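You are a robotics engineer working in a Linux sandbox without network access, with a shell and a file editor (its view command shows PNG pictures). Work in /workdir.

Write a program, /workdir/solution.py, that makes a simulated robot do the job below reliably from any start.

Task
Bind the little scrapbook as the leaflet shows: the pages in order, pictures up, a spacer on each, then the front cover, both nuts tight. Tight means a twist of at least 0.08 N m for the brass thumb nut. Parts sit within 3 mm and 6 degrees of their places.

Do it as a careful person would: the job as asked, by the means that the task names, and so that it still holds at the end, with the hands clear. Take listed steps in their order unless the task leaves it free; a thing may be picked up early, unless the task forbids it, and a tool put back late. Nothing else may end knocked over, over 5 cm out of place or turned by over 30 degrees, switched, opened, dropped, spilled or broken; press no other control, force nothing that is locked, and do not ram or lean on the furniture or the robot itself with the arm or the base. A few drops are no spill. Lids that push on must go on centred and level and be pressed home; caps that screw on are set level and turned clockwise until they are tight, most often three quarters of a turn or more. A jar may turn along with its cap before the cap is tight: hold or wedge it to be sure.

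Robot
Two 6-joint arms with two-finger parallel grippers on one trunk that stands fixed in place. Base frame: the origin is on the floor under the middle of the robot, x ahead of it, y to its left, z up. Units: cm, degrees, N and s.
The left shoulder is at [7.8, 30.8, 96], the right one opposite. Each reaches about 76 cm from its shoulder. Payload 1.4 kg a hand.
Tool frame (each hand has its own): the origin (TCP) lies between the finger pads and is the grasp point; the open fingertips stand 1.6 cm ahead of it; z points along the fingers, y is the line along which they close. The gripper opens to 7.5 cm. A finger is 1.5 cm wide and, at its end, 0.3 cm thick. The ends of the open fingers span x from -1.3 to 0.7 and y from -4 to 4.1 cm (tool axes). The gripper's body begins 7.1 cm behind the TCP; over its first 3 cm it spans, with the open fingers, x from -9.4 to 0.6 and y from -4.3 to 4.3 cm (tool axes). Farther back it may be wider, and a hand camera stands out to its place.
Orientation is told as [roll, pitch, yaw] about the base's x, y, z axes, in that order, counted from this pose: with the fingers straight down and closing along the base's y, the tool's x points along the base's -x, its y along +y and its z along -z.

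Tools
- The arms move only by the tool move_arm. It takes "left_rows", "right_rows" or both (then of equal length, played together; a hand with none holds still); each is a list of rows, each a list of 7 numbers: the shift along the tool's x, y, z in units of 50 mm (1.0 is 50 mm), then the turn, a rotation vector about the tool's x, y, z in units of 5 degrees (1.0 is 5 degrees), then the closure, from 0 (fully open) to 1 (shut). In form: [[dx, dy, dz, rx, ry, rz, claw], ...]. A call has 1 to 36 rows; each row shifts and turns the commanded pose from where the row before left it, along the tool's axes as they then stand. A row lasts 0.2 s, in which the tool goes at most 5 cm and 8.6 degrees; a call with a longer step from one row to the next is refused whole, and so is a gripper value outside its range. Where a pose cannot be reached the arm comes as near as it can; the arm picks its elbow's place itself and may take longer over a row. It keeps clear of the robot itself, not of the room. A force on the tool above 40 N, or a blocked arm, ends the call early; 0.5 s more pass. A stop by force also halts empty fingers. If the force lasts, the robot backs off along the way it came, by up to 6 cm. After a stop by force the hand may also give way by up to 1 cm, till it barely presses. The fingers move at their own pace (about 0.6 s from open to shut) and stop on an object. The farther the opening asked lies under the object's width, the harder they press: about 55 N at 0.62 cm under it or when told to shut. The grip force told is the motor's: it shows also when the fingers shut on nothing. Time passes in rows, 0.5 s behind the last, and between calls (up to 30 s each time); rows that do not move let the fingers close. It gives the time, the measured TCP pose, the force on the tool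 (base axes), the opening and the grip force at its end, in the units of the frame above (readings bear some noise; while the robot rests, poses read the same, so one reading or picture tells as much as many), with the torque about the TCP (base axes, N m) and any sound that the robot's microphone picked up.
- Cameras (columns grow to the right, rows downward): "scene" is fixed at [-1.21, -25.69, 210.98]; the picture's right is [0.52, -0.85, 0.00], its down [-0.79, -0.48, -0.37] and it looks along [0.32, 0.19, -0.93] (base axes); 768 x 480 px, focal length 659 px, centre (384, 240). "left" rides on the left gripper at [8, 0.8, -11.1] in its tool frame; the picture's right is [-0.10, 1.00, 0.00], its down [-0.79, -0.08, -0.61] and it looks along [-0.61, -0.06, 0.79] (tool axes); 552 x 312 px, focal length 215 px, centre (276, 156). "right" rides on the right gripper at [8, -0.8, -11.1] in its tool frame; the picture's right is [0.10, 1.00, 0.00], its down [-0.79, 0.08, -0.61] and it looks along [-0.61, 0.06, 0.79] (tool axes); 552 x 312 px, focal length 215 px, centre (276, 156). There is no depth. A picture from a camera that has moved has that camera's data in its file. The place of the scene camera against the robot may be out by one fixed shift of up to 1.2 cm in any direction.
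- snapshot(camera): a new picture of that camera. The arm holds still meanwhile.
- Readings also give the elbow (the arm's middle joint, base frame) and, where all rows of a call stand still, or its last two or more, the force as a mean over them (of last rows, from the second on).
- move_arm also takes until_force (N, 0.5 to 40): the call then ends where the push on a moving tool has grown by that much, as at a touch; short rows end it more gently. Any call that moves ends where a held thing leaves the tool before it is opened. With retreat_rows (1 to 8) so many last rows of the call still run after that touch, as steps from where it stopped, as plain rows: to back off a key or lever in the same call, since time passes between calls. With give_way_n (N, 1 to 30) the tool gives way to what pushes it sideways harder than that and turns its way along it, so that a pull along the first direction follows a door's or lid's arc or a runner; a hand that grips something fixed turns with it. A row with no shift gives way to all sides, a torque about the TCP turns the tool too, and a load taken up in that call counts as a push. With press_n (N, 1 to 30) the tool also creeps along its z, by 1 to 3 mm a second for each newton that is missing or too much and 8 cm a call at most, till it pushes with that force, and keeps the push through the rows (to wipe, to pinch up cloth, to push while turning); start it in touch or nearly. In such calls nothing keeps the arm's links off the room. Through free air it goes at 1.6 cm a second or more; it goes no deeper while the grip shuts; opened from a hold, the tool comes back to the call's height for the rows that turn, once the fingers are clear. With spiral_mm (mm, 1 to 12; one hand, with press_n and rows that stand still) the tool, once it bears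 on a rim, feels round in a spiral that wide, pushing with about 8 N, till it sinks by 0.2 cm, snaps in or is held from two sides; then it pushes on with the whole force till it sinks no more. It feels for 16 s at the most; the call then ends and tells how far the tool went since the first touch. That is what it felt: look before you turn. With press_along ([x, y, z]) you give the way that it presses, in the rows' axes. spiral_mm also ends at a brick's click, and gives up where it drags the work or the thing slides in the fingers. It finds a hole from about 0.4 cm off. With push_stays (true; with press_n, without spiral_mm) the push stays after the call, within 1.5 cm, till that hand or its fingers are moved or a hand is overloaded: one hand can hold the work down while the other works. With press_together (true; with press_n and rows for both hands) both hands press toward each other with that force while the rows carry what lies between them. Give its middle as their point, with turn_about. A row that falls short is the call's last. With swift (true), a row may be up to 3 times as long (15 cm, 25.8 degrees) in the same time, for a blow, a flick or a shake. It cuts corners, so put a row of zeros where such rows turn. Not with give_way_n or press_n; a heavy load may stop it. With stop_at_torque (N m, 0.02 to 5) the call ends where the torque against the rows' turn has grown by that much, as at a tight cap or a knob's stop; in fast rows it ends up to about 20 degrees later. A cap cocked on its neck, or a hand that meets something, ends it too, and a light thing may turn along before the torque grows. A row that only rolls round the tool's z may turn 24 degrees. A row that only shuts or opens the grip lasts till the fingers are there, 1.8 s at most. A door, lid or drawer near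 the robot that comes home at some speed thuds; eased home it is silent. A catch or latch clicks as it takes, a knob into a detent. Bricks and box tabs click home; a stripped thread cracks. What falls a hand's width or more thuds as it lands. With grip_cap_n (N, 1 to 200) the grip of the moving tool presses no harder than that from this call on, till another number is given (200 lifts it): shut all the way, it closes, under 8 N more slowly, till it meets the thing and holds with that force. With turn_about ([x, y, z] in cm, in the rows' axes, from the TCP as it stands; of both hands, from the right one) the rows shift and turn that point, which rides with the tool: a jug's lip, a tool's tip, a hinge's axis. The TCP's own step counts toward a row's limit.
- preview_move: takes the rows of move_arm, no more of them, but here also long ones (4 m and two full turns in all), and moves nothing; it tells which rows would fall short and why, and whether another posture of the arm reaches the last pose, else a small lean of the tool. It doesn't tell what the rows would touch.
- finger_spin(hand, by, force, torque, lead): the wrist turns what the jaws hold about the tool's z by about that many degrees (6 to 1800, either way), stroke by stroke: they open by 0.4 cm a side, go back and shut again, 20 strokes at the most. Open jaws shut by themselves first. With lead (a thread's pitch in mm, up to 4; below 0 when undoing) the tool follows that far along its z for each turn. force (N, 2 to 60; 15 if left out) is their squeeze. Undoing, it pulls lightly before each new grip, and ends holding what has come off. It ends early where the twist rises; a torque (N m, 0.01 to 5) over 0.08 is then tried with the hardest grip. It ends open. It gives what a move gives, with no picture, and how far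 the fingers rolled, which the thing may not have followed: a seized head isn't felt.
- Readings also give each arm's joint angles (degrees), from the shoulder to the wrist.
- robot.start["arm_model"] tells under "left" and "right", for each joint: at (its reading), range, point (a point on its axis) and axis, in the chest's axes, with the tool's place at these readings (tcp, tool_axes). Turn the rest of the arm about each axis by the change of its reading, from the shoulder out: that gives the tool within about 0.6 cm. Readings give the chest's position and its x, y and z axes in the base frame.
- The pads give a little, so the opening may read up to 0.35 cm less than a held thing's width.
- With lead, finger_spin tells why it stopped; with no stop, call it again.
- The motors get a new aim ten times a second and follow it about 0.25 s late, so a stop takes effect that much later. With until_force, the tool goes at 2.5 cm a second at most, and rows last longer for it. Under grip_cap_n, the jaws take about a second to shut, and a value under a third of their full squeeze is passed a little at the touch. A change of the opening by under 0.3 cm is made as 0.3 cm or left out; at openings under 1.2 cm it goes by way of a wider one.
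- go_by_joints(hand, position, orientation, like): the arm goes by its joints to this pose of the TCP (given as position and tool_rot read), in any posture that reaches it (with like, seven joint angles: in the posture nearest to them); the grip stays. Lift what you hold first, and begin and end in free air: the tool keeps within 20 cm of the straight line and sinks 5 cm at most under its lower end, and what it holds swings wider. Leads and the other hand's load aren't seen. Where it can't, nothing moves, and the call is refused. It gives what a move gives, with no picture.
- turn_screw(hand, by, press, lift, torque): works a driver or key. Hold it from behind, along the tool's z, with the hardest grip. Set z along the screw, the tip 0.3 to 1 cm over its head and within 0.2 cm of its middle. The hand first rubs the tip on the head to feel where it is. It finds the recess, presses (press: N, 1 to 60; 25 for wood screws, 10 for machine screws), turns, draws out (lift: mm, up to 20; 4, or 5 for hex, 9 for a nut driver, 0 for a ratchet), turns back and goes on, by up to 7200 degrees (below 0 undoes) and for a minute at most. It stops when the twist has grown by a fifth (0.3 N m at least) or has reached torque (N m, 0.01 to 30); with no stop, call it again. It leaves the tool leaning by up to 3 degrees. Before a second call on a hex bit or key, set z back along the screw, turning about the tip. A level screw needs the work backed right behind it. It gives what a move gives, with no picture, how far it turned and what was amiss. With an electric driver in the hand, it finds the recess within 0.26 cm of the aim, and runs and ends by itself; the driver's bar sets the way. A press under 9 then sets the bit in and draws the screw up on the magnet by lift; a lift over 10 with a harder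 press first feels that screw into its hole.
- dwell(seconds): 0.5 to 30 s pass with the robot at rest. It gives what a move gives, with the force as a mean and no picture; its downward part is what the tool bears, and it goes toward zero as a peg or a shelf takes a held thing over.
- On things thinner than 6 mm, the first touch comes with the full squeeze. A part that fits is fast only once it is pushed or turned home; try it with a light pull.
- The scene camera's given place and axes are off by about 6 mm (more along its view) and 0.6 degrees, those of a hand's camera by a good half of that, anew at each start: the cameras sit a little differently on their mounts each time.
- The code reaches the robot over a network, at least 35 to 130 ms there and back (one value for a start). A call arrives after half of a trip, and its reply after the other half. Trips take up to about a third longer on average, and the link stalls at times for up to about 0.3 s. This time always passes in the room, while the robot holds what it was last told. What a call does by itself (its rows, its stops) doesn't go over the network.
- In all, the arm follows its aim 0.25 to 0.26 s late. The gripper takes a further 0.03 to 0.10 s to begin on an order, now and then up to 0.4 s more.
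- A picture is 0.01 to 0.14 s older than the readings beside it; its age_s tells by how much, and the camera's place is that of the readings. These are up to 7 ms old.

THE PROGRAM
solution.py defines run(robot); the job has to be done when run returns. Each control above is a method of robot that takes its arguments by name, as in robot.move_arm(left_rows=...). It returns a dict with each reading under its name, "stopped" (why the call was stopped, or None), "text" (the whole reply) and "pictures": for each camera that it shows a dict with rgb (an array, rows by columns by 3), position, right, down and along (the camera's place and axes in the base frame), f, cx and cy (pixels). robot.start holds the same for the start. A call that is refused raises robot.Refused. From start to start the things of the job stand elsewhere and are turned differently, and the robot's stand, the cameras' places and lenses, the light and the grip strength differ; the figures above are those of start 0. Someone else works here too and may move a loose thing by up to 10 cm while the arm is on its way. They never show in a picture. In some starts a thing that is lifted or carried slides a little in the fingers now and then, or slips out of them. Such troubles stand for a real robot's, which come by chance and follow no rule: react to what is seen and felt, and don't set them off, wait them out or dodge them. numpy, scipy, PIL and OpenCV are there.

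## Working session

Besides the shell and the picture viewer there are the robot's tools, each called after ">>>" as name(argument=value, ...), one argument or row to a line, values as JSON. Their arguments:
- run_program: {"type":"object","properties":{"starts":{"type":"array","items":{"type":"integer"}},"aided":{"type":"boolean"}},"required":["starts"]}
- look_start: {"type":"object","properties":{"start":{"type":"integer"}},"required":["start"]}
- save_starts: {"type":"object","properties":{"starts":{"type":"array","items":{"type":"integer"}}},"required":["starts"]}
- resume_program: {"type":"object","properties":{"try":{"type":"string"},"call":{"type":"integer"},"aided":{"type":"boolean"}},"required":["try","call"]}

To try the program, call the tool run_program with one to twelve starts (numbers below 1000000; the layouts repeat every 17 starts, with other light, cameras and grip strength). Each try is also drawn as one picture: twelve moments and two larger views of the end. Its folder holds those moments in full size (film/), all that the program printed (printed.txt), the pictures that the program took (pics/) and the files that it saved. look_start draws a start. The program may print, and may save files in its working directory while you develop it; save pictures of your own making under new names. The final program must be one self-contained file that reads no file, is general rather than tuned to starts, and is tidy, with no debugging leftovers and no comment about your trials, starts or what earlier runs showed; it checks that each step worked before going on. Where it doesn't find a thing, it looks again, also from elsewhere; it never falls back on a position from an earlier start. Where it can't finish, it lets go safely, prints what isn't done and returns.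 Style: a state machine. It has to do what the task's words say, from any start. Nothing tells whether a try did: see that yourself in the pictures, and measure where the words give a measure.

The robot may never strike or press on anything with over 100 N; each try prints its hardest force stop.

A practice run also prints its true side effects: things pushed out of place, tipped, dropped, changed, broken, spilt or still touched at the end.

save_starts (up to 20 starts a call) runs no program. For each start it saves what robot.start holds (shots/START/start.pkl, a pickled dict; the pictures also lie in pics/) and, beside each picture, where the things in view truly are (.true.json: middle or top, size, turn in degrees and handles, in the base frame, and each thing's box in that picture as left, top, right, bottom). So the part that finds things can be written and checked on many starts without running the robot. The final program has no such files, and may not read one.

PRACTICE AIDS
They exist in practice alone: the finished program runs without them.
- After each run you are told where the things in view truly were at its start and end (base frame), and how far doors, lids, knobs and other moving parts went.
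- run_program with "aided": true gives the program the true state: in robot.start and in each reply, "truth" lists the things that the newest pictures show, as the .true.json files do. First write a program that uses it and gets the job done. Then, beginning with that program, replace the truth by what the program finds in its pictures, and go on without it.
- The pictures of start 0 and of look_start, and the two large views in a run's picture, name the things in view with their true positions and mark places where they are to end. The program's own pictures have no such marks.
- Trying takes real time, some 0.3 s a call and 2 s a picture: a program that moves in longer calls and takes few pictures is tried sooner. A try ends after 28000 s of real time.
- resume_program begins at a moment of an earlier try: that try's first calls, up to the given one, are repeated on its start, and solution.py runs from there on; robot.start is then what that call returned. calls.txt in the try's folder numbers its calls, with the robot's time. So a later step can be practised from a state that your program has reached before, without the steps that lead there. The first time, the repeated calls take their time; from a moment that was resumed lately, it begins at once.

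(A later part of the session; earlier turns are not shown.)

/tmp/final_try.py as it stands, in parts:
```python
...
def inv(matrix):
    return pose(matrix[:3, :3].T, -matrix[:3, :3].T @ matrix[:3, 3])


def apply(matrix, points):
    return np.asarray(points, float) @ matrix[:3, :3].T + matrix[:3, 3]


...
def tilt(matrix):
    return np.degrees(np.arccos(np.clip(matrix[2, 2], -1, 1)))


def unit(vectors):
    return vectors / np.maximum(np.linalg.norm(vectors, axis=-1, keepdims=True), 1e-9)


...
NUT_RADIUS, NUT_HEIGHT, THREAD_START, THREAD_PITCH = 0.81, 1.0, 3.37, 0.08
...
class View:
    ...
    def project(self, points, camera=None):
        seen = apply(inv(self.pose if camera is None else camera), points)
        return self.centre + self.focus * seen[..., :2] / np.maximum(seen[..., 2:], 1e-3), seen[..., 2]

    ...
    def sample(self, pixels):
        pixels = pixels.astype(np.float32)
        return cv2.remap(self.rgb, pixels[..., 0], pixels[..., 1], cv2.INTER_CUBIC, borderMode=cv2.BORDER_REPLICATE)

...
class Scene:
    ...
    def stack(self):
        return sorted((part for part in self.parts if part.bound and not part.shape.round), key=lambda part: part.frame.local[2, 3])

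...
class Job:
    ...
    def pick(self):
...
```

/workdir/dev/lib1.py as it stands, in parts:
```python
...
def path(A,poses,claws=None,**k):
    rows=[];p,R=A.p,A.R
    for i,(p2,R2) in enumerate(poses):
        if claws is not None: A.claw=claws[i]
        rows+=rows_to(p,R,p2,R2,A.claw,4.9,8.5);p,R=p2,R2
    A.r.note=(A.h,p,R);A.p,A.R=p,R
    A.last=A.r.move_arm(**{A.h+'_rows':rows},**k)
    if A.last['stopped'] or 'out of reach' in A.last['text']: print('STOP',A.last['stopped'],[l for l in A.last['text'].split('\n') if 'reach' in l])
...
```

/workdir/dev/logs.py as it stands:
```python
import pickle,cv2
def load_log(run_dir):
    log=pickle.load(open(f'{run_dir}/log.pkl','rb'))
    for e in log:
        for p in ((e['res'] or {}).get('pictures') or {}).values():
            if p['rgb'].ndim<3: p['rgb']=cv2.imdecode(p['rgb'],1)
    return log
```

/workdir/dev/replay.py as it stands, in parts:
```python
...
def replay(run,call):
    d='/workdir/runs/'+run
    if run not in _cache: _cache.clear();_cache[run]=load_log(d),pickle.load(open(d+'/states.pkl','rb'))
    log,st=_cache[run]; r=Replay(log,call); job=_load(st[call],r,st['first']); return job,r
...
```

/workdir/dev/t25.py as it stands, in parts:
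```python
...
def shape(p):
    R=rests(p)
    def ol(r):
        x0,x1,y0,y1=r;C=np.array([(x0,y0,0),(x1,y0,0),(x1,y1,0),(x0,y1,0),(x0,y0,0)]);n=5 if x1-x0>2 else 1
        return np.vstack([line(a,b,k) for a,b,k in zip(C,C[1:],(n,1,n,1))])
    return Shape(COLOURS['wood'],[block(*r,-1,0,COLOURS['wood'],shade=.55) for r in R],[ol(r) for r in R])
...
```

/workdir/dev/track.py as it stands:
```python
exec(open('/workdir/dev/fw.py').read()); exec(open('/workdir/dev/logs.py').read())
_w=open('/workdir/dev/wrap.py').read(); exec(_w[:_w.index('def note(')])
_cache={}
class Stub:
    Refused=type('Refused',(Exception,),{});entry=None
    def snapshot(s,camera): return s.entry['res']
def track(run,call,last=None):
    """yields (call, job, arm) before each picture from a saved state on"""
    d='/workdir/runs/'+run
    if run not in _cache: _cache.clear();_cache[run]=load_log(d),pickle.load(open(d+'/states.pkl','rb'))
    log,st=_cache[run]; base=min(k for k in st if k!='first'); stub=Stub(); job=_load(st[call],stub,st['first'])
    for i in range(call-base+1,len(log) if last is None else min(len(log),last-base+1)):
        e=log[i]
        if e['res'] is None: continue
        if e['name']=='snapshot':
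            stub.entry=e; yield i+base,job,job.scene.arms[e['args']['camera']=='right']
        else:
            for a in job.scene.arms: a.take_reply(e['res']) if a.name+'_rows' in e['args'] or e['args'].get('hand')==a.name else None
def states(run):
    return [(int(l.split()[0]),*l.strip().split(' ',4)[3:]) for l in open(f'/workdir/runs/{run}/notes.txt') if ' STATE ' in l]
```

```bash
cd /workdir; export OMP_NUM_THREADS=1 OPENBLAS_NUM_THREADS=1; cat dev/tn.py | head -30; echo; grep -n "STATE\|SETBACK\|FOUND\|grip\|GONE\|scan\|set down" runs/045_start200081/notes.txt | awk -F: '{ $1=""; print }' | awk '$1>60 && $1<300' | cut -c1-170 | head -120
```

```text
"""tn.py RUN a b name: compact notes with the truth of the nearest thing of that name, against the back's holes"""
import sys,re,pickle,numpy as np
d='/workdir/runs/'+sys.argv[1];L=pickle.load(open(d+'/log.pkl','rb'));a,b=int(sys.argv[2]),int(sys.argv[3]);nm=sys.argv[4];skip=sys.argv[5] if len(sys.argv)>5 else 'STATE|course|scan|push|merit'
back=None;seen=set()
for l in open(d+'/notes.txt'):
    if not l.split() or not l.split()[0].isdigit(): continue
    c=int(l.split()[0]);t=(L[c]['res'] or {}).get('truth') or []
    back=next((x for x in t if 'back' in x['name']),back)
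    if a<=c<=b and not re.search(skip,l) and l not in seen:
        seen.add(l);o=np.array([back['centre'][0],back['centre'][1]+4.72,75.4]);m=[x for x in t if nm in x['name']];s=''
        if m:
            x=max(m,key=lambda x:x['centre'][2]);r=np.radians(x['yaw']+90);arm={'spacer':0,'nut':0,'front':4.75}.get(nm,4.7)
            s=f"{(np.array(x['centre'])-o+arm*np.array([-np.sin(r),np.cos(r),0])).round(1)} y{x['yaw']:.0f} t{x['tilt']} bk t{back['tilt']}"
        print(re.sub(r' \d+s ',' ',l.strip(),count=1)[:90].replace('0.','.'),'|',s)

 67 161s STATE carry spacer
 70 166s STATE thread spacer
 78 178s STATE lower spacer
 82 182s STATE check_seat spacer
 83 182s STATE choose None
 84 188s grip left carry [-0.00 0.53 1.48 111.64 111.64 -27.82] 5.60 7.50
 84 188s STATE pick yellow page
 97 207s STATE carry yellow page
 100 212s STATE thread yellow page
 112 232s STATE lower yellow page
 118 250s STATE check_seat yellow page
 119 250s STATE choose None
 120 256s grip right carry [-0.00 0.39 1.54 116.38 116.38 -20.56] 5.60 7.50
 120 256s STATE pick spacer
 133 274s STATE carry spacer
 137 285s STATE thread spacer
 149 304s STATE lower spacer
 151 308s STATE check_seat spacer
 152 308s STATE choose None
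 153 313s grip left carry [-0.00 0.64 1.49 106.06 106.06 -35.42] 5.60 7.50
 153 313s STATE pick green page
 166 333s STATE carry green page
 169 338s STATE thread green page
 179 353s STATE lower green page
 183 363s STATE check_seat green page
 184 363s STATE choose None
 185 372s grip right carry [0.00 0.38 1.55 116.53 116.53 -20.31] 5.60 7.50
 185 372s STATE pick spacer
 198 389s STATE carry spacer
 202 400s STATE thread spacer
 218 424s STATE lower spacer
 224 433s STATE check_seat spacer
 225 433s STATE choose None
 226 438s grip left carry [0.00 0.52 1.48 111.69 111.69 -27.75] 5.60 7.50
 226 438s STATE pick pink page
 239 456s STATE carry pink page
 242 461s STATE thread pink page
 252 477s STATE lower pink page
 258 488s STATE check_seat pink page
 259 488s STATE choose None
 259 488s SETBACK no hand can reach for the spacer
 259 488s STATE recover spacer
 263 493s STATE find spacer
 266 500s FOUND spacer 1.00 [-7.87 -23.66 -0.19 0.08 0.85 0.01] 0.81 1
 266 500s scan True []
 266 500s STATE inspect spacer
 268 503s scan True []
 268 503s STATE choose spacer
 268 503s grip right carry [0.00 -0.39 1.54 -116.39 116.39 20.55] 5.60 7.50
 268 503s STATE pick spacer
 279 518s STATE carry spacer
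 282 522s STATE thread spacer
 290 535s STATE lower spacer
 296 544s STATE check_seat spacer
 297 544s STATE choose None
 297 544s grip right carry [-0.00 -0.00 1.61 -123.04 -123.04 -8.78] 5.80 7.50
 297 544s STATE pick front cover
```

```bash
cd /workdir; grep "STATE\|SETBACK\|FOUND\|grip\|GONE\|scan\|set down\|merit\|FOLLOW" runs/045_start200080/notes.txt | awk '$1>425 && $1<640' | cut -c1-170 | head -150
```

```text
427 706s STATE stroke nut
429 715s STATE regrip nut
433 723s STATE stroke nut
436 731s STATE regrip nut
438 735s STATE stroke nut
441 739s STATE check_tight nut
443 740s STATE choose None
444 746s grip right carry [-0.48 -0.27 1.98 -37.60 145.66 10.15] 1.63 4.03
444 746s STATE pick nut
447 750s merit 1.00 1.10
447 750s SETBACK the nut does not lie as it seemed to
447 750s STATE recover nut
451 754s STATE find nut
453 756s scan True []
453 756s STATE inspect nut
453 756s STATE choose nut
453 756s grip right set_down [-0.19 0.65 -0.81 36.79 -27.75 101.06] 1.63 4.03
453 756s STATE pick nut
456 762s merit 1.00 1.10
464 770s STATE set_down nut
464 770s set down 16.48 [-10.24 -6.45 0.07 50.95 -120.99 -109.70]
473 789s STATE find nut
476 798s FOUND nut 0.80 [-11.06 -6.03 0.10 78.81 29.87 7.97] 84.19 19
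476 798s FOUND nut 0.80 [-11.17 -6.02 0.17 78.08 33.08 13.71] 84.54 19
476 798s scan True []
476 798s STATE inspect nut
479 807s scan True []
479 807s STATE choose nut
479 807s grip right set_down [-0.26 0.99 1.20 111.56 -86.27 51.68] 1.63 4.03
479 807s STATE pick nut
482 812s merit 0.86 0.91
482 812s FOUND nut 0.93 [-11.10 -6.05 -0.27 84.92 37.77 11.32] 92.73 19
500 840s FOLLOWED nut 0.46 0.68 [-0.04 0.00 -0.03 -0.00 -0.00 -0.00]
500 840s STATE set_down nut
500 840s set down 6.19 [-10.41 -6.17 -0.65 11.41 -29.01 -161.89]
509 860s STATE find nut
511 866s FOUND nut 1.00 [-10.58 -6.15 -0.58 0.55 -0.53 -0.48] 0.82 19
511 866s FOUND nut 1.00 [-10.50 -6.09 -0.71 1.63 -1.93 -0.37] 2.57 19
511 866s scan True []
511 866s STATE inspect nut
514 876s scan True []
514 876s STATE choose nut
514 876s grip left carry [-0.09 -0.05 2.08 45.30 -174.16 0.02] 1.63 4.03
514 876s STATE pick nut
517 881s merit 1.00 1.10
517 881s SETBACK the nut does not lie as it seemed to
517 881s STATE recover nut
521 885s STATE find nut
523 888s scan True []
523 888s STATE inspect nut
523 888s STATE choose nut
524 893s grip right set_down [-0.48 0.47 -0.81 46.99 -19.04 129.07] 1.63 4.03
524 893s STATE pick nut
527 898s merit 0.98 1.08
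539 913s STATE set_down nut
539 913s set down 16.50 [-10.24 -6.45 0.07 -80.12 103.24 108.70]
548 932s STATE find nut
551 941s FOUND nut 0.89 [-9.77 -5.25 0.03 74.97 40.43 -3.22] 85.23 19
551 941s FOUND nut 0.91 [-9.76 -5.24 0.06 83.94 18.18 18.72] 85.46 19
551 941s scan True []
551 941s STATE inspect nut
554 950s scan True []
554 950s STATE choose nut
554 950s grip right set_down [-0.01 1.03 1.20 98.09 -97.29 45.58] 1.63 4.03
554 950s STATE pick nut
557 956s merit 0.93 0.97
557 956s SETBACK the nut does not lie as it seemed to
557 956s STATE recover nut
561 960s STATE find nut
564 968s scan True []
564 968s STATE inspect nut
564 968s STATE choose nut
564 968s grip left set_down [-0.01 -1.03 1.20 -98.03 -97.10 -45.76] 1.63 4.03
564 968s STATE pick nut
567 972s merit 0.86 0.91
567 972s FOUND nut 1.00 [-9.58 -5.40 -0.26 81.42 21.30 23.45] 83.49 19
567 972s SETBACK the nut does not lie as it seemed to
567 972s STATE recover nut
571 977s STATE find nut
574 985s scan True []
574 985s STATE inspect nut
574 985s STATE choose nut
575 989s grip left set_down [-0.00 -1.03 1.20 -97.50 -97.42 -45.57] 1.63 4.03
575 989s STATE pick nut
578 994s merit 0.77 0.82
578 994s FOUND nut 0.85 [-9.54 -5.42 -0.28 81.95 20.54 22.52] 83.88 19
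582 1001s SETBACK the nut is not seen at the hand
582 1001s STATE recover nut
586 1007s STATE find nut
589 1014s scan True []
589 1014s STATE inspect nut
589 1014s STATE choose nut
590 1019s grip left set_down [-0.00 -1.03 1.20 -97.51 -97.44 -45.56] 1.63 4.03
590 1019s STATE pick nut
593 1024s merit 0.73 0.78
593 1024s FOUND nut 0.86 [-9.62 -5.41 -0.24 78.27 38.11 18.45] 86.64 19
593 1024s SETBACK the nut does not lie as it seemed to
593 1024s STATE recover nut
597 1030s STATE find nut
600 1037s scan True []
600 1037s STATE inspect nut
600 1037s STATE choose nut
601 1041s grip left set_down [-0.25 -1.00 1.20 -110.96 -86.37 -51.83] 1.63 4.03
601 1041s STATE pick nut
604 1046s merit 0.89 0.94
614 1063s FOLLOWED nut 0.52 0.63 [-0.09 0.32 -0.00 0.00 0.00 0.00]
616 1066s STATE set_down nut
616 1066s set down 5.62 [-10.57 -6.11 -0.75 -13.17 5.90 -15.86]
625 1083s STATE find nut
627 1089s FOUND nut 1.00 [-10.76 -6.06 -0.59 -5.52 -1.72 -0.38] 5.67 19
627 1089s FOUND nut 1.00 [-10.70 -6.15 -0.76 -6.40 -2.05 0.07] 6.61 19
627 1089s scan True []
627 1089s STATE inspect nut
630 1097s scan True []
630 1097s STATE choose nut
631 1101s grip left carry [-0.09 -0.05 2.08 -44.52 174.38 0.01] 1.63 4.03
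631 1101s STATE pick nut
634 1106s merit 1.00 1.10
```

```bash
cd /workdir; export OMP_NUM_THREADS=1 OPENBLAS_NUM_THREADS=1; python3 - <<'EOF'
import pickle,numpy as np
L=pickle.load(open('runs/045_start200080/log.pkl','rb'))
last=None
for c in list(range(0,20))+list(range(440,650)):
    r=L[c]['res'] or {}
    for t in r.get('truth') or []:
        if 'nut' in t['name'] and t['centre'][2]<78.7 or ('nut' in t['name'] and abs(t['centre'][1]-9.8)>1):
            s=(tuple(t['centre']),t['tilt'],t['yaw'],t.get('upside_down'))
            if c<20: 
                if c in (0,): print(c,t)
                continue
            if s!=last: print(c,L[c]['name'],s)
            last=s
EOF
cat dev/ov.py | head -30; cat dev/nutcrops.py | head -30
```

```text
0 {'name': 'brass thumb nut', 'centre': [50.1, -23.7, 74.9], 'size': [1.6, 1.6, 1.0], 'yaw': 142.0, 'tilt': 0, 'foot_top_z': [74.4, 75.4]}
0 {'name': 'brass thumb nut', 'centre': [50.4, -35.5, 74.0], 'size': [1.6, 1.6, 1.0], 'yaw': 5.0, 'tilt': 180, 'foot_top_z': [73.5, 74.5]}
440 move_arm ((50.4, -35.5, 74.0), 180, 5.0, None)
461 move_arm ((50.4, -35.4, 74.0), 180, 5.0, None)
463 move_arm ((49.7, -35.2, 74.5), 178, 5.0, None)
465 move_arm ((39.1, 3.8, 78.4), 100, -146.0, None)
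466 go_by_joints ((39.1, 3.7, 78.2), 100, -146.0, None)
467 move_arm ((39.2, 3.3, 76.3), 101, -147.0, None)
469 move_arm ((39.2, 3.4, 76.3), 101, -147.0, None)
471 move_arm ((39.2, 3.4, 76.3), 100, -147.0, None)
472 move_arm ((38.8, 3.0, 75.2), 90, -151.0, None)
497 move_arm ((38.9, 3.0, 75.2), 90, -151.0, None)
499 move_arm ((38.1, 2.5, 75.6), 90, -150.0, None)
501 move_arm ((38.9, 4.2, 78.5), 159, 89.0, None)
502 go_by_joints ((38.9, 4.2, 78.3), 159, 89.0, None)
503 move_arm ((38.8, 3.5, 75.5), 158, 88.0, None)
505 move_arm ((39.1, 3.9, 75.9), 158, 88.0, None)
507 move_arm ((39.0, 3.8, 75.4), 158, 88.0, None)
508 move_arm ((39.1, 3.5, 74.9), 180, 90.0, None)
536 move_arm ((39.0, 3.6, 74.9), 180, 90.0, None)
538 move_arm ((38.5, 3.1, 75.8), 178, 90.0, None)
540 move_arm ((39.4, 4.2, 78.4), 101, 21.0, None)
542 move_arm ((39.4, 3.5, 76.5), 101, 20.0, None)
544 move_arm ((39.2, 3.4, 76.5), 101, 19.0, None)
546 move_arm ((39.3, 3.4, 76.5), 101, 19.0, None)
547 move_arm ((40.3, 3.8, 75.2), 90, -151.0, None)
548 move_arm ((40.2, 3.8, 75.2), 90, -151.0, None)
613 move_arm ((40.4, 3.9, 75.2), 90, -146.0, None)
615 move_arm ((39.9, 4.2, 76.5), 89, -147.0, None)
617 move_arm ((38.9, 3.0, 77.7), 15, 107.0, None)
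618 go_by_joints ((39.0, 3.0, 77.5), 15, 106.0, None)
619 move_arm ((39.0, 3.0, 75.4), 15, 106.0, None)
621 move_arm ((38.9, 3.5, 75.5), 14, 106.0, None)
623 move_arm ((39.0, 3.4, 75.1), 14, 106.0, None)
624 move_arm ((38.9, 3.3, 74.9), 0, 104.0, None)
643 move_arm ((38.2, 3.8, 75.9), 2, 105.0, None)
"""ov.py RUN calls [scale] [cols] [box]: overlays with the belief saved at the next STATE note after each picture, or tracked"""
exec(open('/workdir/dev/track.py').read())
run=sys.argv[1];calls=eval(sys.argv[2]);S=int(sys.argv[3]) if len(sys.argv)>3 else 2;cols=int(sys.argv[4]) if len(sys.argv)>4 else 1;box=eval(sys.argv[5]) if len(sys.argv)>5 else None
d='/workdir/runs/'+run;log=load_log(d);st=pickle.load(open(d+'/states.pkl','rb'));keys=sorted(k for k in st if k!='first');base=keys[0];ims=[]
for c in calls:
    e=log[c-base];assert e['name']=='snapshot',(c,e['name'])
    stub=Stub();stub.entry=e;job=_load(st[max(k for k in keys if k<=c)],stub,st['first']);sc=job.scene;arm=sc.arms[e['args']['camera']=='right']
    if c in keys: arm.reply=e['res'] if arm.name+'_width' in e['res'] else arm.reply;view=arm.photograph();view.balance(sc.bodies+sc.covers)
    else:
        for cc,job,arm in track(run,max(k for k in keys if k<=c),c):
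            sc=job.scene
            try: view=sc.look(arm,job.part)
            except Setback as s: print(cc,s);view=arm.photograph()
    print(c,{b.name:round(m,2) for b,m in sc.matches.items()},rel(sc.book.local),job.part and rel(sc.in_book(job.part)))
    im=draw(sc,view,S,box);cv2.putText(im,str(c),(5,20),0,.6,(0,255,255),2);ims.append(im)
sheet(ims,'/workdir/v/a.png',cols)
"""nutcrops.py RUN calls scale cols [half]: crops round the part at hand (believed), raw"""
exec(open('/workdir/dev/track.py').read())
run=sys.argv[1];calls=eval(sys.argv[2]);S=int(sys.argv[3]);cols=int(sys.argv[4]);H=int(sys.argv[5]) if len(sys.argv)>5 else 22
d='/workdir/runs/'+run;log=load_log(d);st=pickle.load(open(d+'/states.pkl','rb'));keys=sorted(k for k in st if k!='first');base=keys[0];ims=[]
for c in calls:
    e=log[c-base]
    if e['name']!='snapshot': continue
    stub=Stub();stub.entry=e;job=_load(st[min(k for k in keys if k>=c)],stub,st['first']);sc=job.scene;arm=sc.arms[e['args']['camera']=='right']
    if not (job.part and job.part.known) or job.part.held and c not in keys: job=_load(st[max(k for k in keys if k<=c)],stub,st['first']);sc=job.scene;arm=sc.arms[e['args']['camera']=='right']
    view=arm.photograph();view.balance(sc.bodies+sc.covers)
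    u=np.clip(view.project(job.part.middle if job.part.known else job.last_place)[0].round().astype(int),H,view.size-H)
    im=view.rgb[u[1]-H:u[1]+H,u[0]-H:u[0]+H,::-1]*1.6/view.gain.mean()
    im=cv2.resize(np.clip(im,0,255).astype('uint8'),None,fx=S,fy=S,interpolation=cv2.INTER_CUBIC);cv2.putText(im,str(c),(5,20),0,.6,(0,255,255),2);ims.append(im)
sheet(ims,'/workdir/v/a.png',cols)
```

```bash
cd /workdir; export OMP_NUM_THREADS=1 OPENBLAS_NUM_THREADS=1; python3 dev/nutcrops.py 045_start200080 "list(range(476,500))+list(range(551,615))" 5 8 20 2>&1 | tail -3
```

```text
(no output)
```

View /workdir/v/a.png

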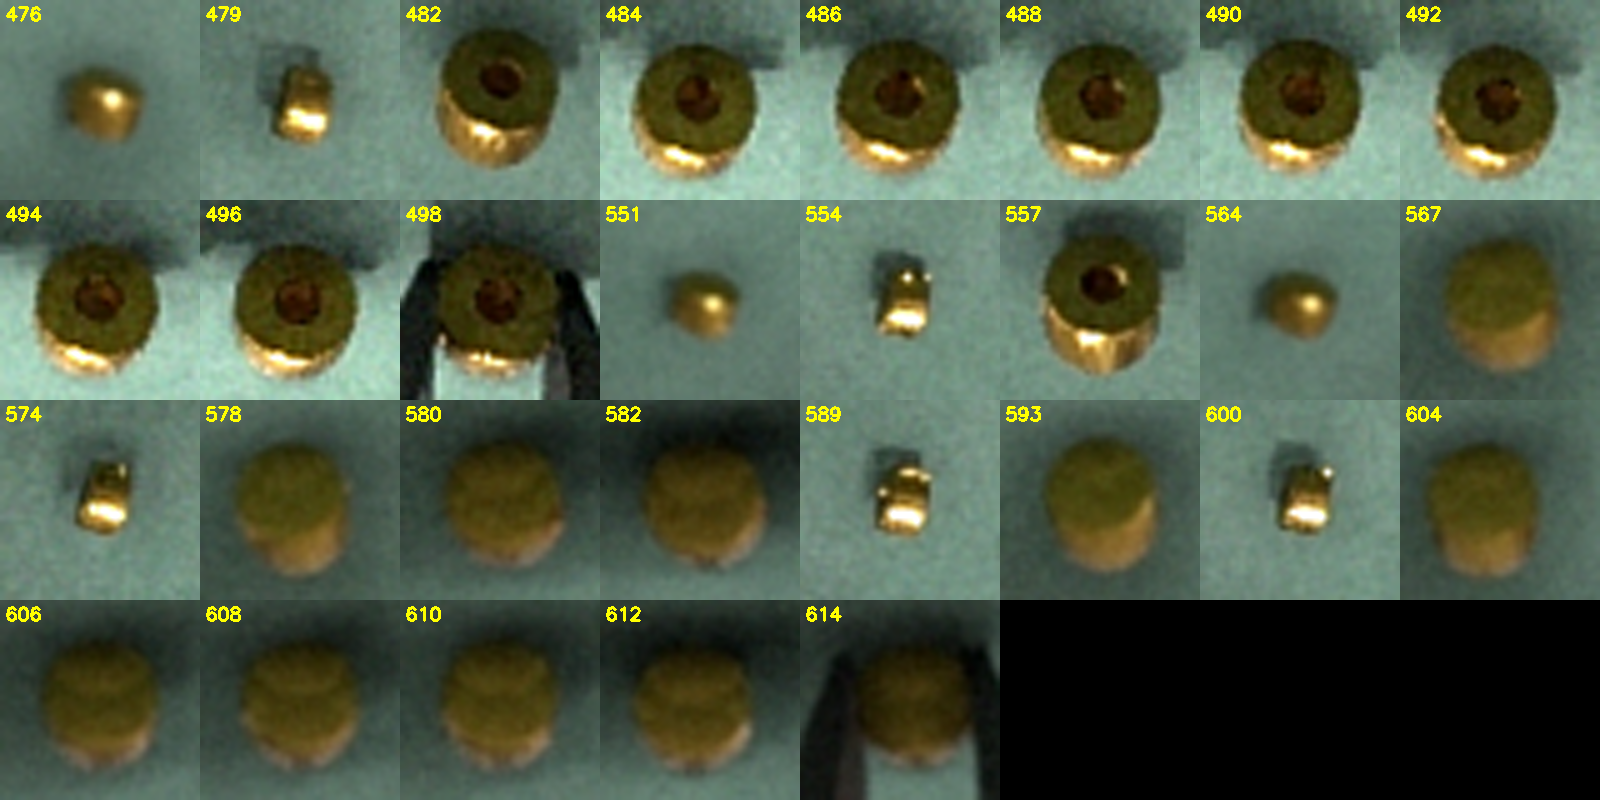

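```bash
cd /workdir; export OMP_NUM_THREADS=1 OPENBLAS_NUM_THREADS=1; cat dev/track.py; cat dev/t64.py; ls runs | sed 's/_start.*//' | uniq -c | tail -30 | tr '\n' ' '; nproc
```

```text
exec(open('/workdir/dev/fw.py').read()); exec(open('/workdir/dev/logs.py').read())
_w=open('/workdir/dev/wrap.py').read(); exec(_w[:_w.index('def note(')])
_cache={}
class Stub:
    Refused=type('Refused',(Exception,),{});entry=None
    def snapshot(s,camera): return s.entry['res']
def track(run,call,last=None):
    """yields (call, job, arm) before each picture from a saved state on"""
    d='/workdir/runs/'+run
    if run not in _cache: _cache.clear();_cache[run]=load_log(d),pickle.load(open(d+'/states.pkl','rb'))
    log,st=_cache[run]; base=min(k for k in st if k!='first'); stub=Stub(); job=_load(st[call],stub,st['first'])
    for i in range(call-base+1,len(log) if last is None else min(len(log),last-base+1)):
        e=log[i]
        if e['res'] is None: continue
        if e['name']=='snapshot':
            stub.entry=e; yield i+base,job,job.scene.arms[e['args']['camera']=='right']
        else:
            for a in job.scene.arms: a.take_reply(e['res']) if a.name+'_rows' in e['args'] or e['args'].get('hand')==a.name else None
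def states(run):
    return [(int(l.split()[0]),*l.strip().split(' ',4)[3:]) for l in open(f'/workdir/runs/{run}/notes.txt') if ' STATE ' in l]
"""replays states and prints notes: t64.py RUN call [call...]"""
exec(open('/workdir/dev/replay.py').read())
def note(*w): print('  ',r.i,*[_fmt(x) for x in w])
for c in sys.argv[2:]:
    job,r=replay(sys.argv[1],int(c));print(c,job.state.__name__)
    try: print('  ->',job.state().__name__)
    except (End,Setback) as e: print('  end',repr(e))
      1 016       1 017       1 018       1 019       1 020       2 021       4 022       1 023       2 024       2 025       4 026       1 027       2 028       4 029       4 030       6 031       6 032       1 033       1 034       8 035       1 036       1 037       1 038       1 039       1 040       1 041       1 042       1 043      10 044      12 045 1
```

```bash
cd /workdir; export OMP_NUM_THREADS=1 OPENBLAS_NUM_THREADS=1; cat dev/replay.py; cat > dev/t70.py <<'EOF'
"""face test over all pick close-ups of nuts"""
exec(open('/workdir/dev/replay.py').read())
import glob
out=[]
def note(*w): pass
class Got(Exception): pass
def shows_wrong_face(view,nut):
    facing = unit(apply(inv(nut.pose), view.eye) - nut.shape.middle)[2]
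    z=(NUT_HEIGHT if facing > 0 else 0.05)
    g=np.stack(np.meshgrid(np.arange(-20,21)*.05,np.arange(-20,21)*.05,[z]),-1)[:,:,0]
    patch=view.sample(view.project(apply(nut.pose,g))[0])
    raise Got(facing,patch,tilt(nut.pose))
for d in sorted(glob.glob('/workdir/runs/0[234]*')):
    run=os.path.basename(d)
    if int(run[:3])<30 or not os.path.exists(d+'/states.pkl'): continue
    try: cs=[c for c,s,*p in states(run) if s=='pick' and p and p[0]=='nut']
    except Exception as e: continue
    for c in cs:
        try:
            job,r=replay(run,c);job.pick()
        except Got as g: out.append((run,c,*g.args))
        except Exception as e: print(run,c,repr(e)[:80])
pickle.dump(out,open('/workdir/dev/faces.pkl','wb'));print(len(out))
EOF
timeout 570 python3 dev/t70.py 2>&1 | tail -20
```

```text
"""replay(run, call, name): runs the state saved at that call on the logged replies"""
exec(open('/workdir/dev/track.py').read())
class End(Exception): pass
class Replay:
    Refused=type('Refused',(Exception,),{})
    def __init__(s,log,i): s.log,s.i=log,i
    def __getattr__(s,n):
        def f(**k):
            s.i+=1
            if s.i>=len(s.log) or s.log[s.i]['name']!=n: raise End()
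            if s.log[s.i]['res'] is None: raise s.Refused()
            return s.log[s.i]['res']
        return f
def replay(run,call):
    d='/workdir/runs/'+run
    if run not in _cache: _cache.clear();_cache[run]=load_log(d),pickle.load(open(d+'/states.pkl','rb'))
    log,st=_cache[run]; r=Replay(log,call); job=_load(st[call],r,st['first']); return job,r
def truth_near(log,c,scene,part):
    """est - truth of the part's middle, both against the back cover"""
    def T(i):
        t=(log[i]['res'] or {}).get('truth') or [];return t['things'] if isinstance(t,dict) else t
    back=None
    for i in range(c,0,-1):
        b=[x for x in T(i) if 'back' in x['name']]
        if b: back=b[0];break
    if back is None: return None
    key=part.name.split()[0];est=apply(inv(scene.book.pose),part.middle)
    org=np.array([back['centre'][0],back['centre'][1]+4.72,75.4])
    c=[(np.array(x['centre'])-org,x['tilt']) for x in T(c) if key in x['name']]
    if not c: return None
    p,t=min(c,key=lambda q:np.linalg.norm(q[0]-est));return est-p,min(tilt(scene.in_book(part)),180-tilt(scene.in_book(part)))-min(t,180-t)
030_start200028 539 Setback('the nut does not lie as it seemed to')
030_start200034 509 Setback('the nut does not lie as it seemed to')
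031_start200027 320 Setback('the nut does not lie as it seemed to')
035_start200041 389 Setback('the nut does not lie as it seemed to')
044_start200072 280 Setback('the nut does not lie as it seemed to')
110
```

```bash
cd /workdir; export OMP_NUM_THREADS=1 OPENBLAS_NUM_THREADS=1; cat > dev/t71.py <<'EOF'
import pickle,numpy as np,cv2
out=pickle.load(open('/workdir/dev/faces.pkl','rb'))
yy,xx=np.mgrid[-20:21,-20:21]*.05;rr=np.hypot(xx,yy)
ims=[];rows=[]
for run,c,f,p,t in out:
    s=p.sum(2);g=p[...,1]
    old=s[np.abs(rr-.08)<.03].mean()/np.percentile(s[np.abs(rr-.52)<.03],20)
    new=np.median(g[rr<.2])/np.percentile(g[np.abs(rr-.52)<.03],20)
    new2=np.median(g[rr<.2])/np.median(g[np.abs(rr-.52)<.03])
    rows.append((new,old,new2,run[:3]+run[-2:],c,f,t))
    im=cv2.resize(np.clip(p[...,::-1]*1.5,0,255).astype('uint8'),None,fx=2.6,fy=2.6)
    cv2.putText(im,f'{old:.2f} {new:.2f}',(2,12),0,.4,(0,255,255),1);cv2.putText(im,f'{f:.2f}',(2,100),0,.4,(0,255,255),1);ims.append(im)
o=np.argsort([r[0] for r in rows])
for i in o[:24]: print(*[f'{x:.2f}' if not isinstance(x,(str,int)) else x for x in rows[i]])
ims=[ims[i] for i in o];ims+=[0*ims[0]]*(-len(ims)%14)
cv2.imwrite('/workdir/v/a.png',np.vstack([np.hstack(ims[i:i+14]) for i in range(0,len(ims),14)]))
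EOF
python3 dev/t71.py
```

```text
0.01 0.02 0.01 04580 524 -0.58 179.96
0.01 0.06 0.01 04580 453 -0.59 179.98
0.01 0.06 0.01 04580 444 0.68 0.48
0.02 0.07 0.02 04463 428 -0.58 179.98
0.03 0.12 0.03 04463 419 0.68 0.30
0.06 0.09 0.06 03246 474 0.68 0.25
0.07 0.03 0.06 03246 483 -0.57 179.97
0.23 0.24 0.16 04580 514 0.89 0.05
0.28 0.49 0.23 04463 456 0.82 89.84
0.28 0.49 0.24 04580 554 0.83 89.87
0.31 0.52 0.26 03246 513 0.84 89.83
0.38 0.64 0.30 04580 479 0.84 89.73
0.97 0.95 0.80 03246 551 0.91 0.20
1.00 1.01 0.94 03247 616 0.77 0.14
1.01 1.00 0.99 04580 314 0.63 0.23
1.02 0.99 0.97 04464 492 0.78 0.10
1.04 1.03 0.98 03028 414 0.60 0.11
1.04 1.04 0.99 04463 298 0.65 0.40
1.04 1.03 0.99 04574 320 0.66 0.02
1.04 1.06 1.00 03028 555 0.63 0.09
1.04 1.05 0.98 04472 291 0.68 0.10
1.05 1.05 0.99 03545 456 0.68 0.29
1.05 1.06 0.99 04457 439 0.72 0.23
1.05 1.06 0.98 03545 327 0.61 0.17
```

View /workdir/v/a.png

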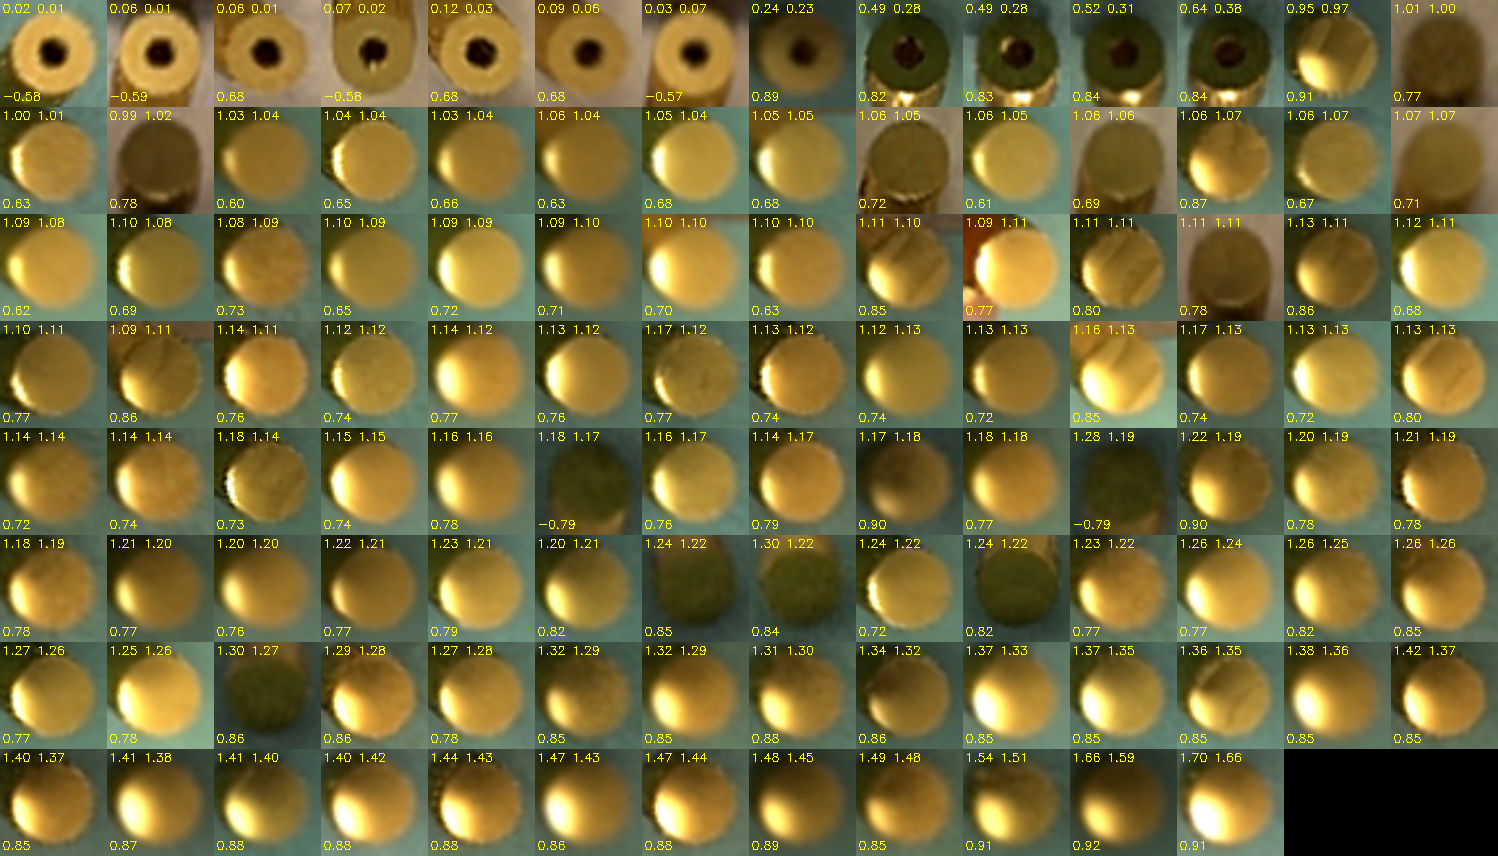

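```bash
cd /workdir; export OMP_NUM_THREADS=1 OPENBLAS_NUM_THREADS=1; grep "STATE\|SETBACK\|grip\|course\|set down" runs/045_start200088/notes.txt | awk '$1>180 && $1<530' | cut -c1-130 | head -70; python3 dev/tn.py 045_start200088 335 470 spacer 'STATE|course|scan|merit' | cut -c1-150 | head -110
```

```text
184 316s STATE check_seat green page
185 316s STATE choose None
186 322s grip right carry [-0.00 -0.54 1.47 -111.19 111.19 28.47] 5.60 7.50
186 322s STATE pick spacer
197 338s STATE carry spacer
197 338s course 1.95 [0.00 0.00 0.09 -1.00 -3.00 0.03] None
200 343s course 1.96 [0.00 0.00 0.09 -1.00 -3.00 0.03] None
200 343s STATE thread spacer
212 363s SETBACK the spacer has tipped in the fingers
212 363s STATE recover spacer
216 367s STATE carry spacer
216 367s course 0.31 [0.00 0.00 0.00 -1.00 0.00 0.00] None
219 369s course 0.18 [0.00 0.00 0.00 -1.00 0.00 0.00] None
219 369s STATE thread spacer
227 381s STATE lower spacer
233 390s STATE check_seat spacer
234 390s STATE choose None
235 395s grip left carry [0.00 0.53 1.48 111.63 111.63 -27.83] 5.60 7.50
235 395s STATE pick pink page
248 414s STATE carry pink page
248 414s course 10.91 [0.00 0.00 0.19 -6.99 -5.99 0.37] None
251 418s course 10.98 [0.00 0.00 0.19 -6.99 -5.99 0.37] None
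251 418s STATE thread pink page
259 432s STATE lower pink page
265 441s STATE check_seat pink page
266 441s STATE choose None
267 447s grip right carry [-0.00 -0.45 1.53 -116.02 116.02 21.15] 5.60 7.50
267 447s STATE pick spacer
280 465s STATE carry spacer
280 465s course 13.09 [0.00 0.00 0.25 -1.00 -8.00 0.07] None
283 470s course 12.89 [0.00 0.00 0.25 -1.00 -8.00 0.07] None
283 470s STATE thread spacer
357 588s SETBACK the spacer is not seen in the hand
357 588s STATE recover spacer
361 592s STATE carry spacer
361 592s course 9.54 [0.00 0.00 0.25 -1.00 -8.00 0.07] None
364 596s course 9.40 [0.00 0.00 0.25 -1.00 -8.00 0.07] None
364 596s STATE thread spacer
366 599s SETBACK the spacer is not seen in the hand
366 599s STATE recover spacer
370 603s STATE carry spacer
370 603s course 9.59 [0.00 0.00 0.25 -1.00 -8.00 0.07] None
373 606s course 9.37 [0.00 0.00 0.25 -1.00 -8.00 0.07] None
373 606s STATE thread spacer
465 748s SETBACK the spacer does not go on the posts
465 748s STATE recover spacer
468 752s STATE set_down spacer
468 752s set down 5.48 [-10.52 -5.97 -0.36 10.54 7.13 -2.59]
477 766s STATE find spacer
479 769s STATE inspect spacer
481 772s STATE choose spacer
481 772s grip right carry [-0.00 -0.53 1.70 -111.58 111.58 27.89] 5.60 7.50
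481 772s STATE pick spacer
492 787s STATE carry spacer
492 787s course 2.59 [0.00 0.00 0.09 -1.00 -3.00 0.03] None
495 792s course 2.53 [0.00 0.00 0.09 -1.00 -3.00 0.03] None
495 792s STATE thread spacer
513 820s STATE lower spacer
515 822s STATE check_seat spacer
516 822s STATE choose None
516 822s grip right carry [0.00 -0.08 1.62 -118.66 -118.66 -16.76] 5.80 7.50
516 822s STATE pick front cover
529 841s STATE carry front cover
529 841s course 7.10 [0.00 0.00 0.00 -1.00 0.00 0.00] None
335 holes [-.02 -.06 4.26] .49 .86 .40 | [-0.2 -0.   4.3] y-90 t6 bk t0
335 push 1.42 [.00 .00 .00] 0 | [-0.2 -0.   4.3] y-90 t6 bk t0
337 holes [.03 -.04 3.21] .49 .85 3.40 | [-0.1  0.1  3.3] y-90 t6 bk t0
337 push .60 [-.06 .08 -.00] 4 | [-0.1  0.1  3.3] y-90 t6 bk t0
339 holes [.01 -.03 3.19] .50 .84 6.10 | [-0.1  0.1  3.3] y-91 t6 bk t0
339 aim [.06 .09 .00] [.00 .18 -.14] | [-0.1  0.1  3.3] y-91 t6 bk t0
341 holes [-.02 .07 3.80] .48 .88 .30 | [-0.2 -0.2  4.1] y-90 t6 bk t0
341 push .96 [.00 .00 .00] 0 | [-0.2 -0.2  4.1] y-90 t6 bk t0
343 holes [-.01 .10 3.49] .49 .90 1.70 | [-0.1 -0.1  3.8] y-90 t6 bk t0
343 push .60 [.02 -.20 -.00] 4 | [-0.1 -0.1  3.8] y-90 t6 bk t0
345 holes [.02 .35 2.96] .51 .86 4.10 | [0.  0.1 3.3] y-89 t6 bk t0
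345 aim [.07 .11 .00] [.00 .17 -.13] | [0.  0.1 3.3] y-89 t6 bk t0
347 holes [-.04 .11 3.98] .50 .93 -.10 | [-0.2 -0.3  4.3] y-89 t6 bk t0
349 holes [-.12 -.08 3.95] .49 .86 .60 | [-0.3 -0.5  4.3] y-89 t6 bk t0
351 holes [.03 .03 4.05] .50 .89 -.10 | [-0.1 -0.3  4.4] y-89 t6 bk t0
351 push 1.20 [.00 .00 .00] 0 | [-0.1 -0.3  4.4] y-89 t6 bk t0
353 holes [-.08 -.09 3.49] .50 .88 5.20 | [-0.2 -0.3  3.8] y-89 t6 bk t0
353 push .60 [.16 .17 -.00] 4 | [-0.2 -0.3  3.8] y-89 t6 bk t0
355 holes [.02 .04 3.02] .51 .45 4.50 | [-0.1 -0.2  3.6] y-89 t0 bk t0
355 aim [.00 .04 .00] [.10 .03 -.02] | [-0.1 -0.2  3.6] y-89 t0 bk t0
357 SETBACK the spacer is not seen in the hand | [-0.1 -0.2  4.8] y-89 t0 bk t0
361 FOLLOWED spacer .41 .67 [-.03 .02 -.11 -.00 -.01 .00] | [-0.5 -0.3  6.4] y-88 t1 bk t0
366 SETBACK the spacer is not seen in the hand | [-0.1 -0.   4.4] y-89 t2 bk t0
375 FOLLOWED spacer .54 .86 [-.02 .01 -.10 -.02 .03 .04] | [ 0.4 -0.3  4.6] y-89 t2 bk t0
375 holes [.32 -.22 4.38] .42 .86 .90 | [ 0.4 -0.3  4.6] y-89 t2 bk t0
377 holes [-.21 -.06 4.02] .48 .88 .50 | [-0.2 -0.2  4.3] y-87 t2 bk t0
379 holes [-.07 .02 4.14] .49 .87 -.20 | [ 0.  -0.1  4.4] y-86 t3 bk t0
379 push 1.29 [.00 .00 .00] 0 | [ 0.  -0.1  4.4] y-86 t3 bk t0
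381 holes [-.03 .07 3.46] .49 .95 4.40 | [ 0.  -0.   3.7] y-86 t3 bk t0
381 push .60 [.05 -.14 -.00] 4 | [ 0.  -0.   3.7] y-86 t3 bk t0
383 holes [.04 .09 3.45] .48 .90 6.20 | [ 0.1 -0.   3.7] y-87 t3 bk t0
383 aim [.03 .03 .00] [-.01 -.23 .24] | [ 0.1 -0.   3.7] y-87 t3 bk t0
385 holes [.08 .12 4.20] .50 .88 1.00 | [0.1 0.2 4.2] y-87 t3 bk t0
387 holes [.02 .22 3.88] .48 .96 .40 | [0.1 0.3 3.9] y-86 t3 bk t0
389 holes [-.12 .09 4.02] .49 .90 .00 | [-0.1  0.2  4. ] y-86 t3 bk t0
391 holes [-.10 .01 4.11] .48 .93 .80 | [-0.1  0.1  4.1] y-87 t3 bk t0
393 holes [.08 .13 4.36] .51 .87 1.40 | [0.1 0.2 4.3] y-87 t3 bk t0
395 holes [.00 .00 4.08] .50 .90 .00 | [0.  0.1 4.1] y-86 t3 bk t0
395 push 1.23 [.00 .00 .00] 0 | [0.  0.1 4.1] y-86 t3 bk t0
397 holes [-.04 .03 3.75] .50 .92 3.90 | [0.  0.2 3.7] y-86 t3 bk t0
397 push .20 [.07 -.06 -.00] 4 | [0.  0.2 3.7] y-86 t3 bk t0
399 holes [.05 .06 3.74] .50 .88 7.00 | [0.1 0.2 3.7] y-87 t4 bk t0
399 aim [.00 .05 .00] [.01 -.01 .12] | [0.1 0.2 3.7] y-87 t4 bk t0
401 holes [.05 .01 4.14] .49 .94 .70 | [ 0.1 -0.1  4.2] y-87 t3 bk t0
401 push 1.29 [.00 .00 .00] 0 | [ 0.1 -0.1  4.2] y-87 t3 bk t0
403 holes [-.00 -.04 3.65] .50 .92 2.80 | [ 0.  -0.1  3.8] y-87 t4 bk t0
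403 push .20 [.01 .08 -.00] 4 | [ 0.  -0.1  3.8] y-87 t4 bk t0
405 holes [.11 .02 3.66] .53 .91 4.40 | [ 0.2 -0.   3.8] y-87 t4 bk t0
405 aim [-.03 .02 .00] [.04 -.02 .11] | [ 0.2 -0.   3.8] y-87 t4 bk t0
407 holes [-.03 -.06 3.80] .49 .89 .60 | [ 0.  -0.1  3.9] y-87 t3 bk t0
407 push .96 [.00 .00 .00] 0 | [ 0.  -0.1  3.9] y-87 t3 bk t0
409 holes [-.03 -.01 3.66] .49 .86 2.80 | [ 0.  -0.1  3.8] y-87 t3 bk t0
409 push .20 [.06 .01 -.00] 4 | [ 0.  -0.1  3.8] y-87 t3 bk t0
411 holes [.08 .07 3.65] .50 .91 2.90 | [ 0.1 -0.   3.8] y-87 t4 bk t0
411 aim [-.03 .05 .00] [.04 .03 .08] | [ 0.1 -0.   3.8] y-87 t4 bk t0
413 holes [.00 .15 4.27] .49 .90 .00 | [ 0.1 -0.   4.4] y-86 t4 bk t0
415 holes [.07 .03 4.20] .50 .87 .80 | [ 0.1 -0.1  4.3] y-87 t4 bk t0
415 push 1.35 [.00 .00 .00] 0 | [ 0.1 -0.1  4.3] y-87 t4 bk t0
417 holes [.10 .02 3.63] .51 .88 4.30 | [ 0.1 -0.1  3.8] y-87 t4 bk t0
417 push .20 [-.19 -.05 -.00] 4 | [ 0.1 -0.1  3.8] y-87 t4 bk t0
419 holes [.12 .05 3.65] .55 .91 6.00 | [ 0.1 -0.   3.8] y-87 t5 bk t0
419 aim [-.01 .04 .00] [.06 .01 .09] | [ 0.1 -0.   3.8] y-87 t5 bk t0
421 holes [-.00 .01 4.09] .50 .94 -.40 | [ 0.  -0.1  4.2] y-86 t4 bk t0
421 push 1.24 [.00 .00 .00] 0 | [ 0.  -0.1  4.2] y-86 t4 bk t0
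423 holes [.07 .03 3.66] .51 .88 2.00 | [ 0.1 -0.   3.8] y-86 t4 bk t0
423 push .20 [-.14 -.05 -.00] 4 | [ 0.1 -0.   3.8] y-86 t4 bk t0
425 holes [.12 .05 3.65] .54 .84 6.70 | [ 0.1 -0.   3.8] y-87 t5 bk t0
425 aim [.03 .05 .00] [.08 -.00 .09] | [ 0.1 -0.   3.8] y-87 t5 bk t0
427 holes [.06 -.07 3.96] .49 .92 .00 | [ 0.  -0.2  4.1] y-87 t4 bk t0
427 push 1.11 [.00 .00 .00] 0 | [ 0.  -0.2  4.1] y-87 t4 bk t0
429 holes [.13 -.04 3.67] .50 .90 2.30 | [ 0.1 -0.1  3.8] y-87 t4 bk t0
429 push .20 [-.26 .08 -.00] 4 | [ 0.1 -0.1  3.8] y-87 t4 bk t0
431 holes [.16 -.04 3.68] .55 .87 7.70 | [ 0.2 -0.1  3.8] y-87 t5 bk t0
431 aim [.07 .07 .00] [.07 -.13 .13] | [ 0.2 -0.1  3.8] y-87 t5 bk t0
433 holes [.04 .05 3.91] .49 .89 .10 | [0.  0.1 4. ] y-87 t4 bk t0
433 push 1.06 [.00 .00 .00] 0 | [0.  0.1 4. ] y-87 t4 bk t0
435 holes [.03 .07 3.71] .50 .88 2.40 | [0.  0.2 3.8] y-87 t4 bk t0
435 push .20 [-.06 -.14 -.00] 4 | [0.  0.2 3.8] y-87 t4 bk t0
437 holes [.11 .12 3.71] .54 .85 5.70 | [0.1 0.2 3.8] y-87 t5 bk t0
437 aim [.07 .08 .00] [.08 -.02 .09] | [0.1 0.2 3.8] y-87 t5 bk t0
439 holes [.12 -.08 4.21] .50 .85 .70 | [ 0.1 -0.2  4.3] y-87 t4 bk t0
441 holes [.08 -.06 4.42] .51 .89 1.40 | [ 0.  -0.2  4.5] y-87 t4 bk t0
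443 holes [.11 -.15 4.41] .50 .88 .50 | [ 0.  -0.3  4.5] y-87 t4 bk t0
445 holes [.04 .07 3.99] .49 .91 1.40 | [ 0.  -0.   4.1] y-86 t4 bk t0
445 push 1.15 [.00 .00 .00] 0 | [ 0.  -0.   4.1] y-86 t4 bk t0
447 holes [.02 .04 3.66] .50 .86 6.10 | [ 0.  -0.   3.8] y-86 t4 bk t0
447 push .20 [-.03 -.08 -.00] 4 | [ 0.  -0.   3.8] y-86 t4 bk t0
449 holes [.09 .06 3.68] .54 .84 6.80 | [ 0.1 -0.   3.8] y-87 t5 bk t0
449 aim [.05 .06 .00] [.08 .05 .06] | [ 0.1 -0.   3.8] y-87 t5 bk t0
451 holes [.01 .10 4.13] .52 .86 .60 | [ 0.  -0.1  4.3] y-87 t5 bk t0
451 push 1.27 [.00 .00 .00] 0 | [ 0.  -0.1  4.3] y-87 t5 bk t0
453 holes [-.10 .02 3.61] .51 .87 7.10 | [-0.1 -0.1  3.8] y-86 t4 bk t0
453 push .20 [.21 -.03 -.00] 4 | [-0.1 -0.1  3.8] y-86 t4 bk t0
455 holes [-.09 .03 3.59] .51 .84 8.30 | [-0.1 -0.   3.8] y-87 t4 bk t0
455 aim [-.02 .02 .00] [.07 -.18 .17] | [-0.1 -0.   3.8] y-87 t4 bk t0
457 holes [-.10 -.08 4.03] .50 .89 .40 | [ 0.  -0.   4.1] y-87 t4 bk t0
459 holes [-.13 -.06 4.09] .49 .87 1.70 | [-0.1  0.1  4.1] y-87 t4 bk t0
461 holes [-.08 -.02 4.00] .49 .85 .30 | [0.  0.1 4. ] y-87 t4 bk t0
461 push 1.16 [.00 .00 .00] 0 | [0.  0.1 4. ] y-87 t4 bk t0
463 holes [-.01 .03 3.74] .49 .86 4.10 | [0.  0.2 3.8] y-87 t4 bk t0
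463 push .20 [.02 -.06 -.00] 4 | [0.  0.2 3.8] y-87 t4 bk t0
465 holes [.05 .04 3.74] .53 .81 7.60 | [0.1 0.2 3.8] y-87 t5 bk t0
465 aim [.03 .05 .00] [.03 .11 .02] | [0.1 0.2 3.8] y-87 t5 bk t0
465 SETBACK the spacer does not go on the posts | [0.1 0.2 3.8] y-87 t5 bk t0
468 set down 5.48 [-1.52 -5.97 -.36 1.54 7.13 -2.59] | [-0.3 -0.   6.1] y-87 t4 bk t0
```

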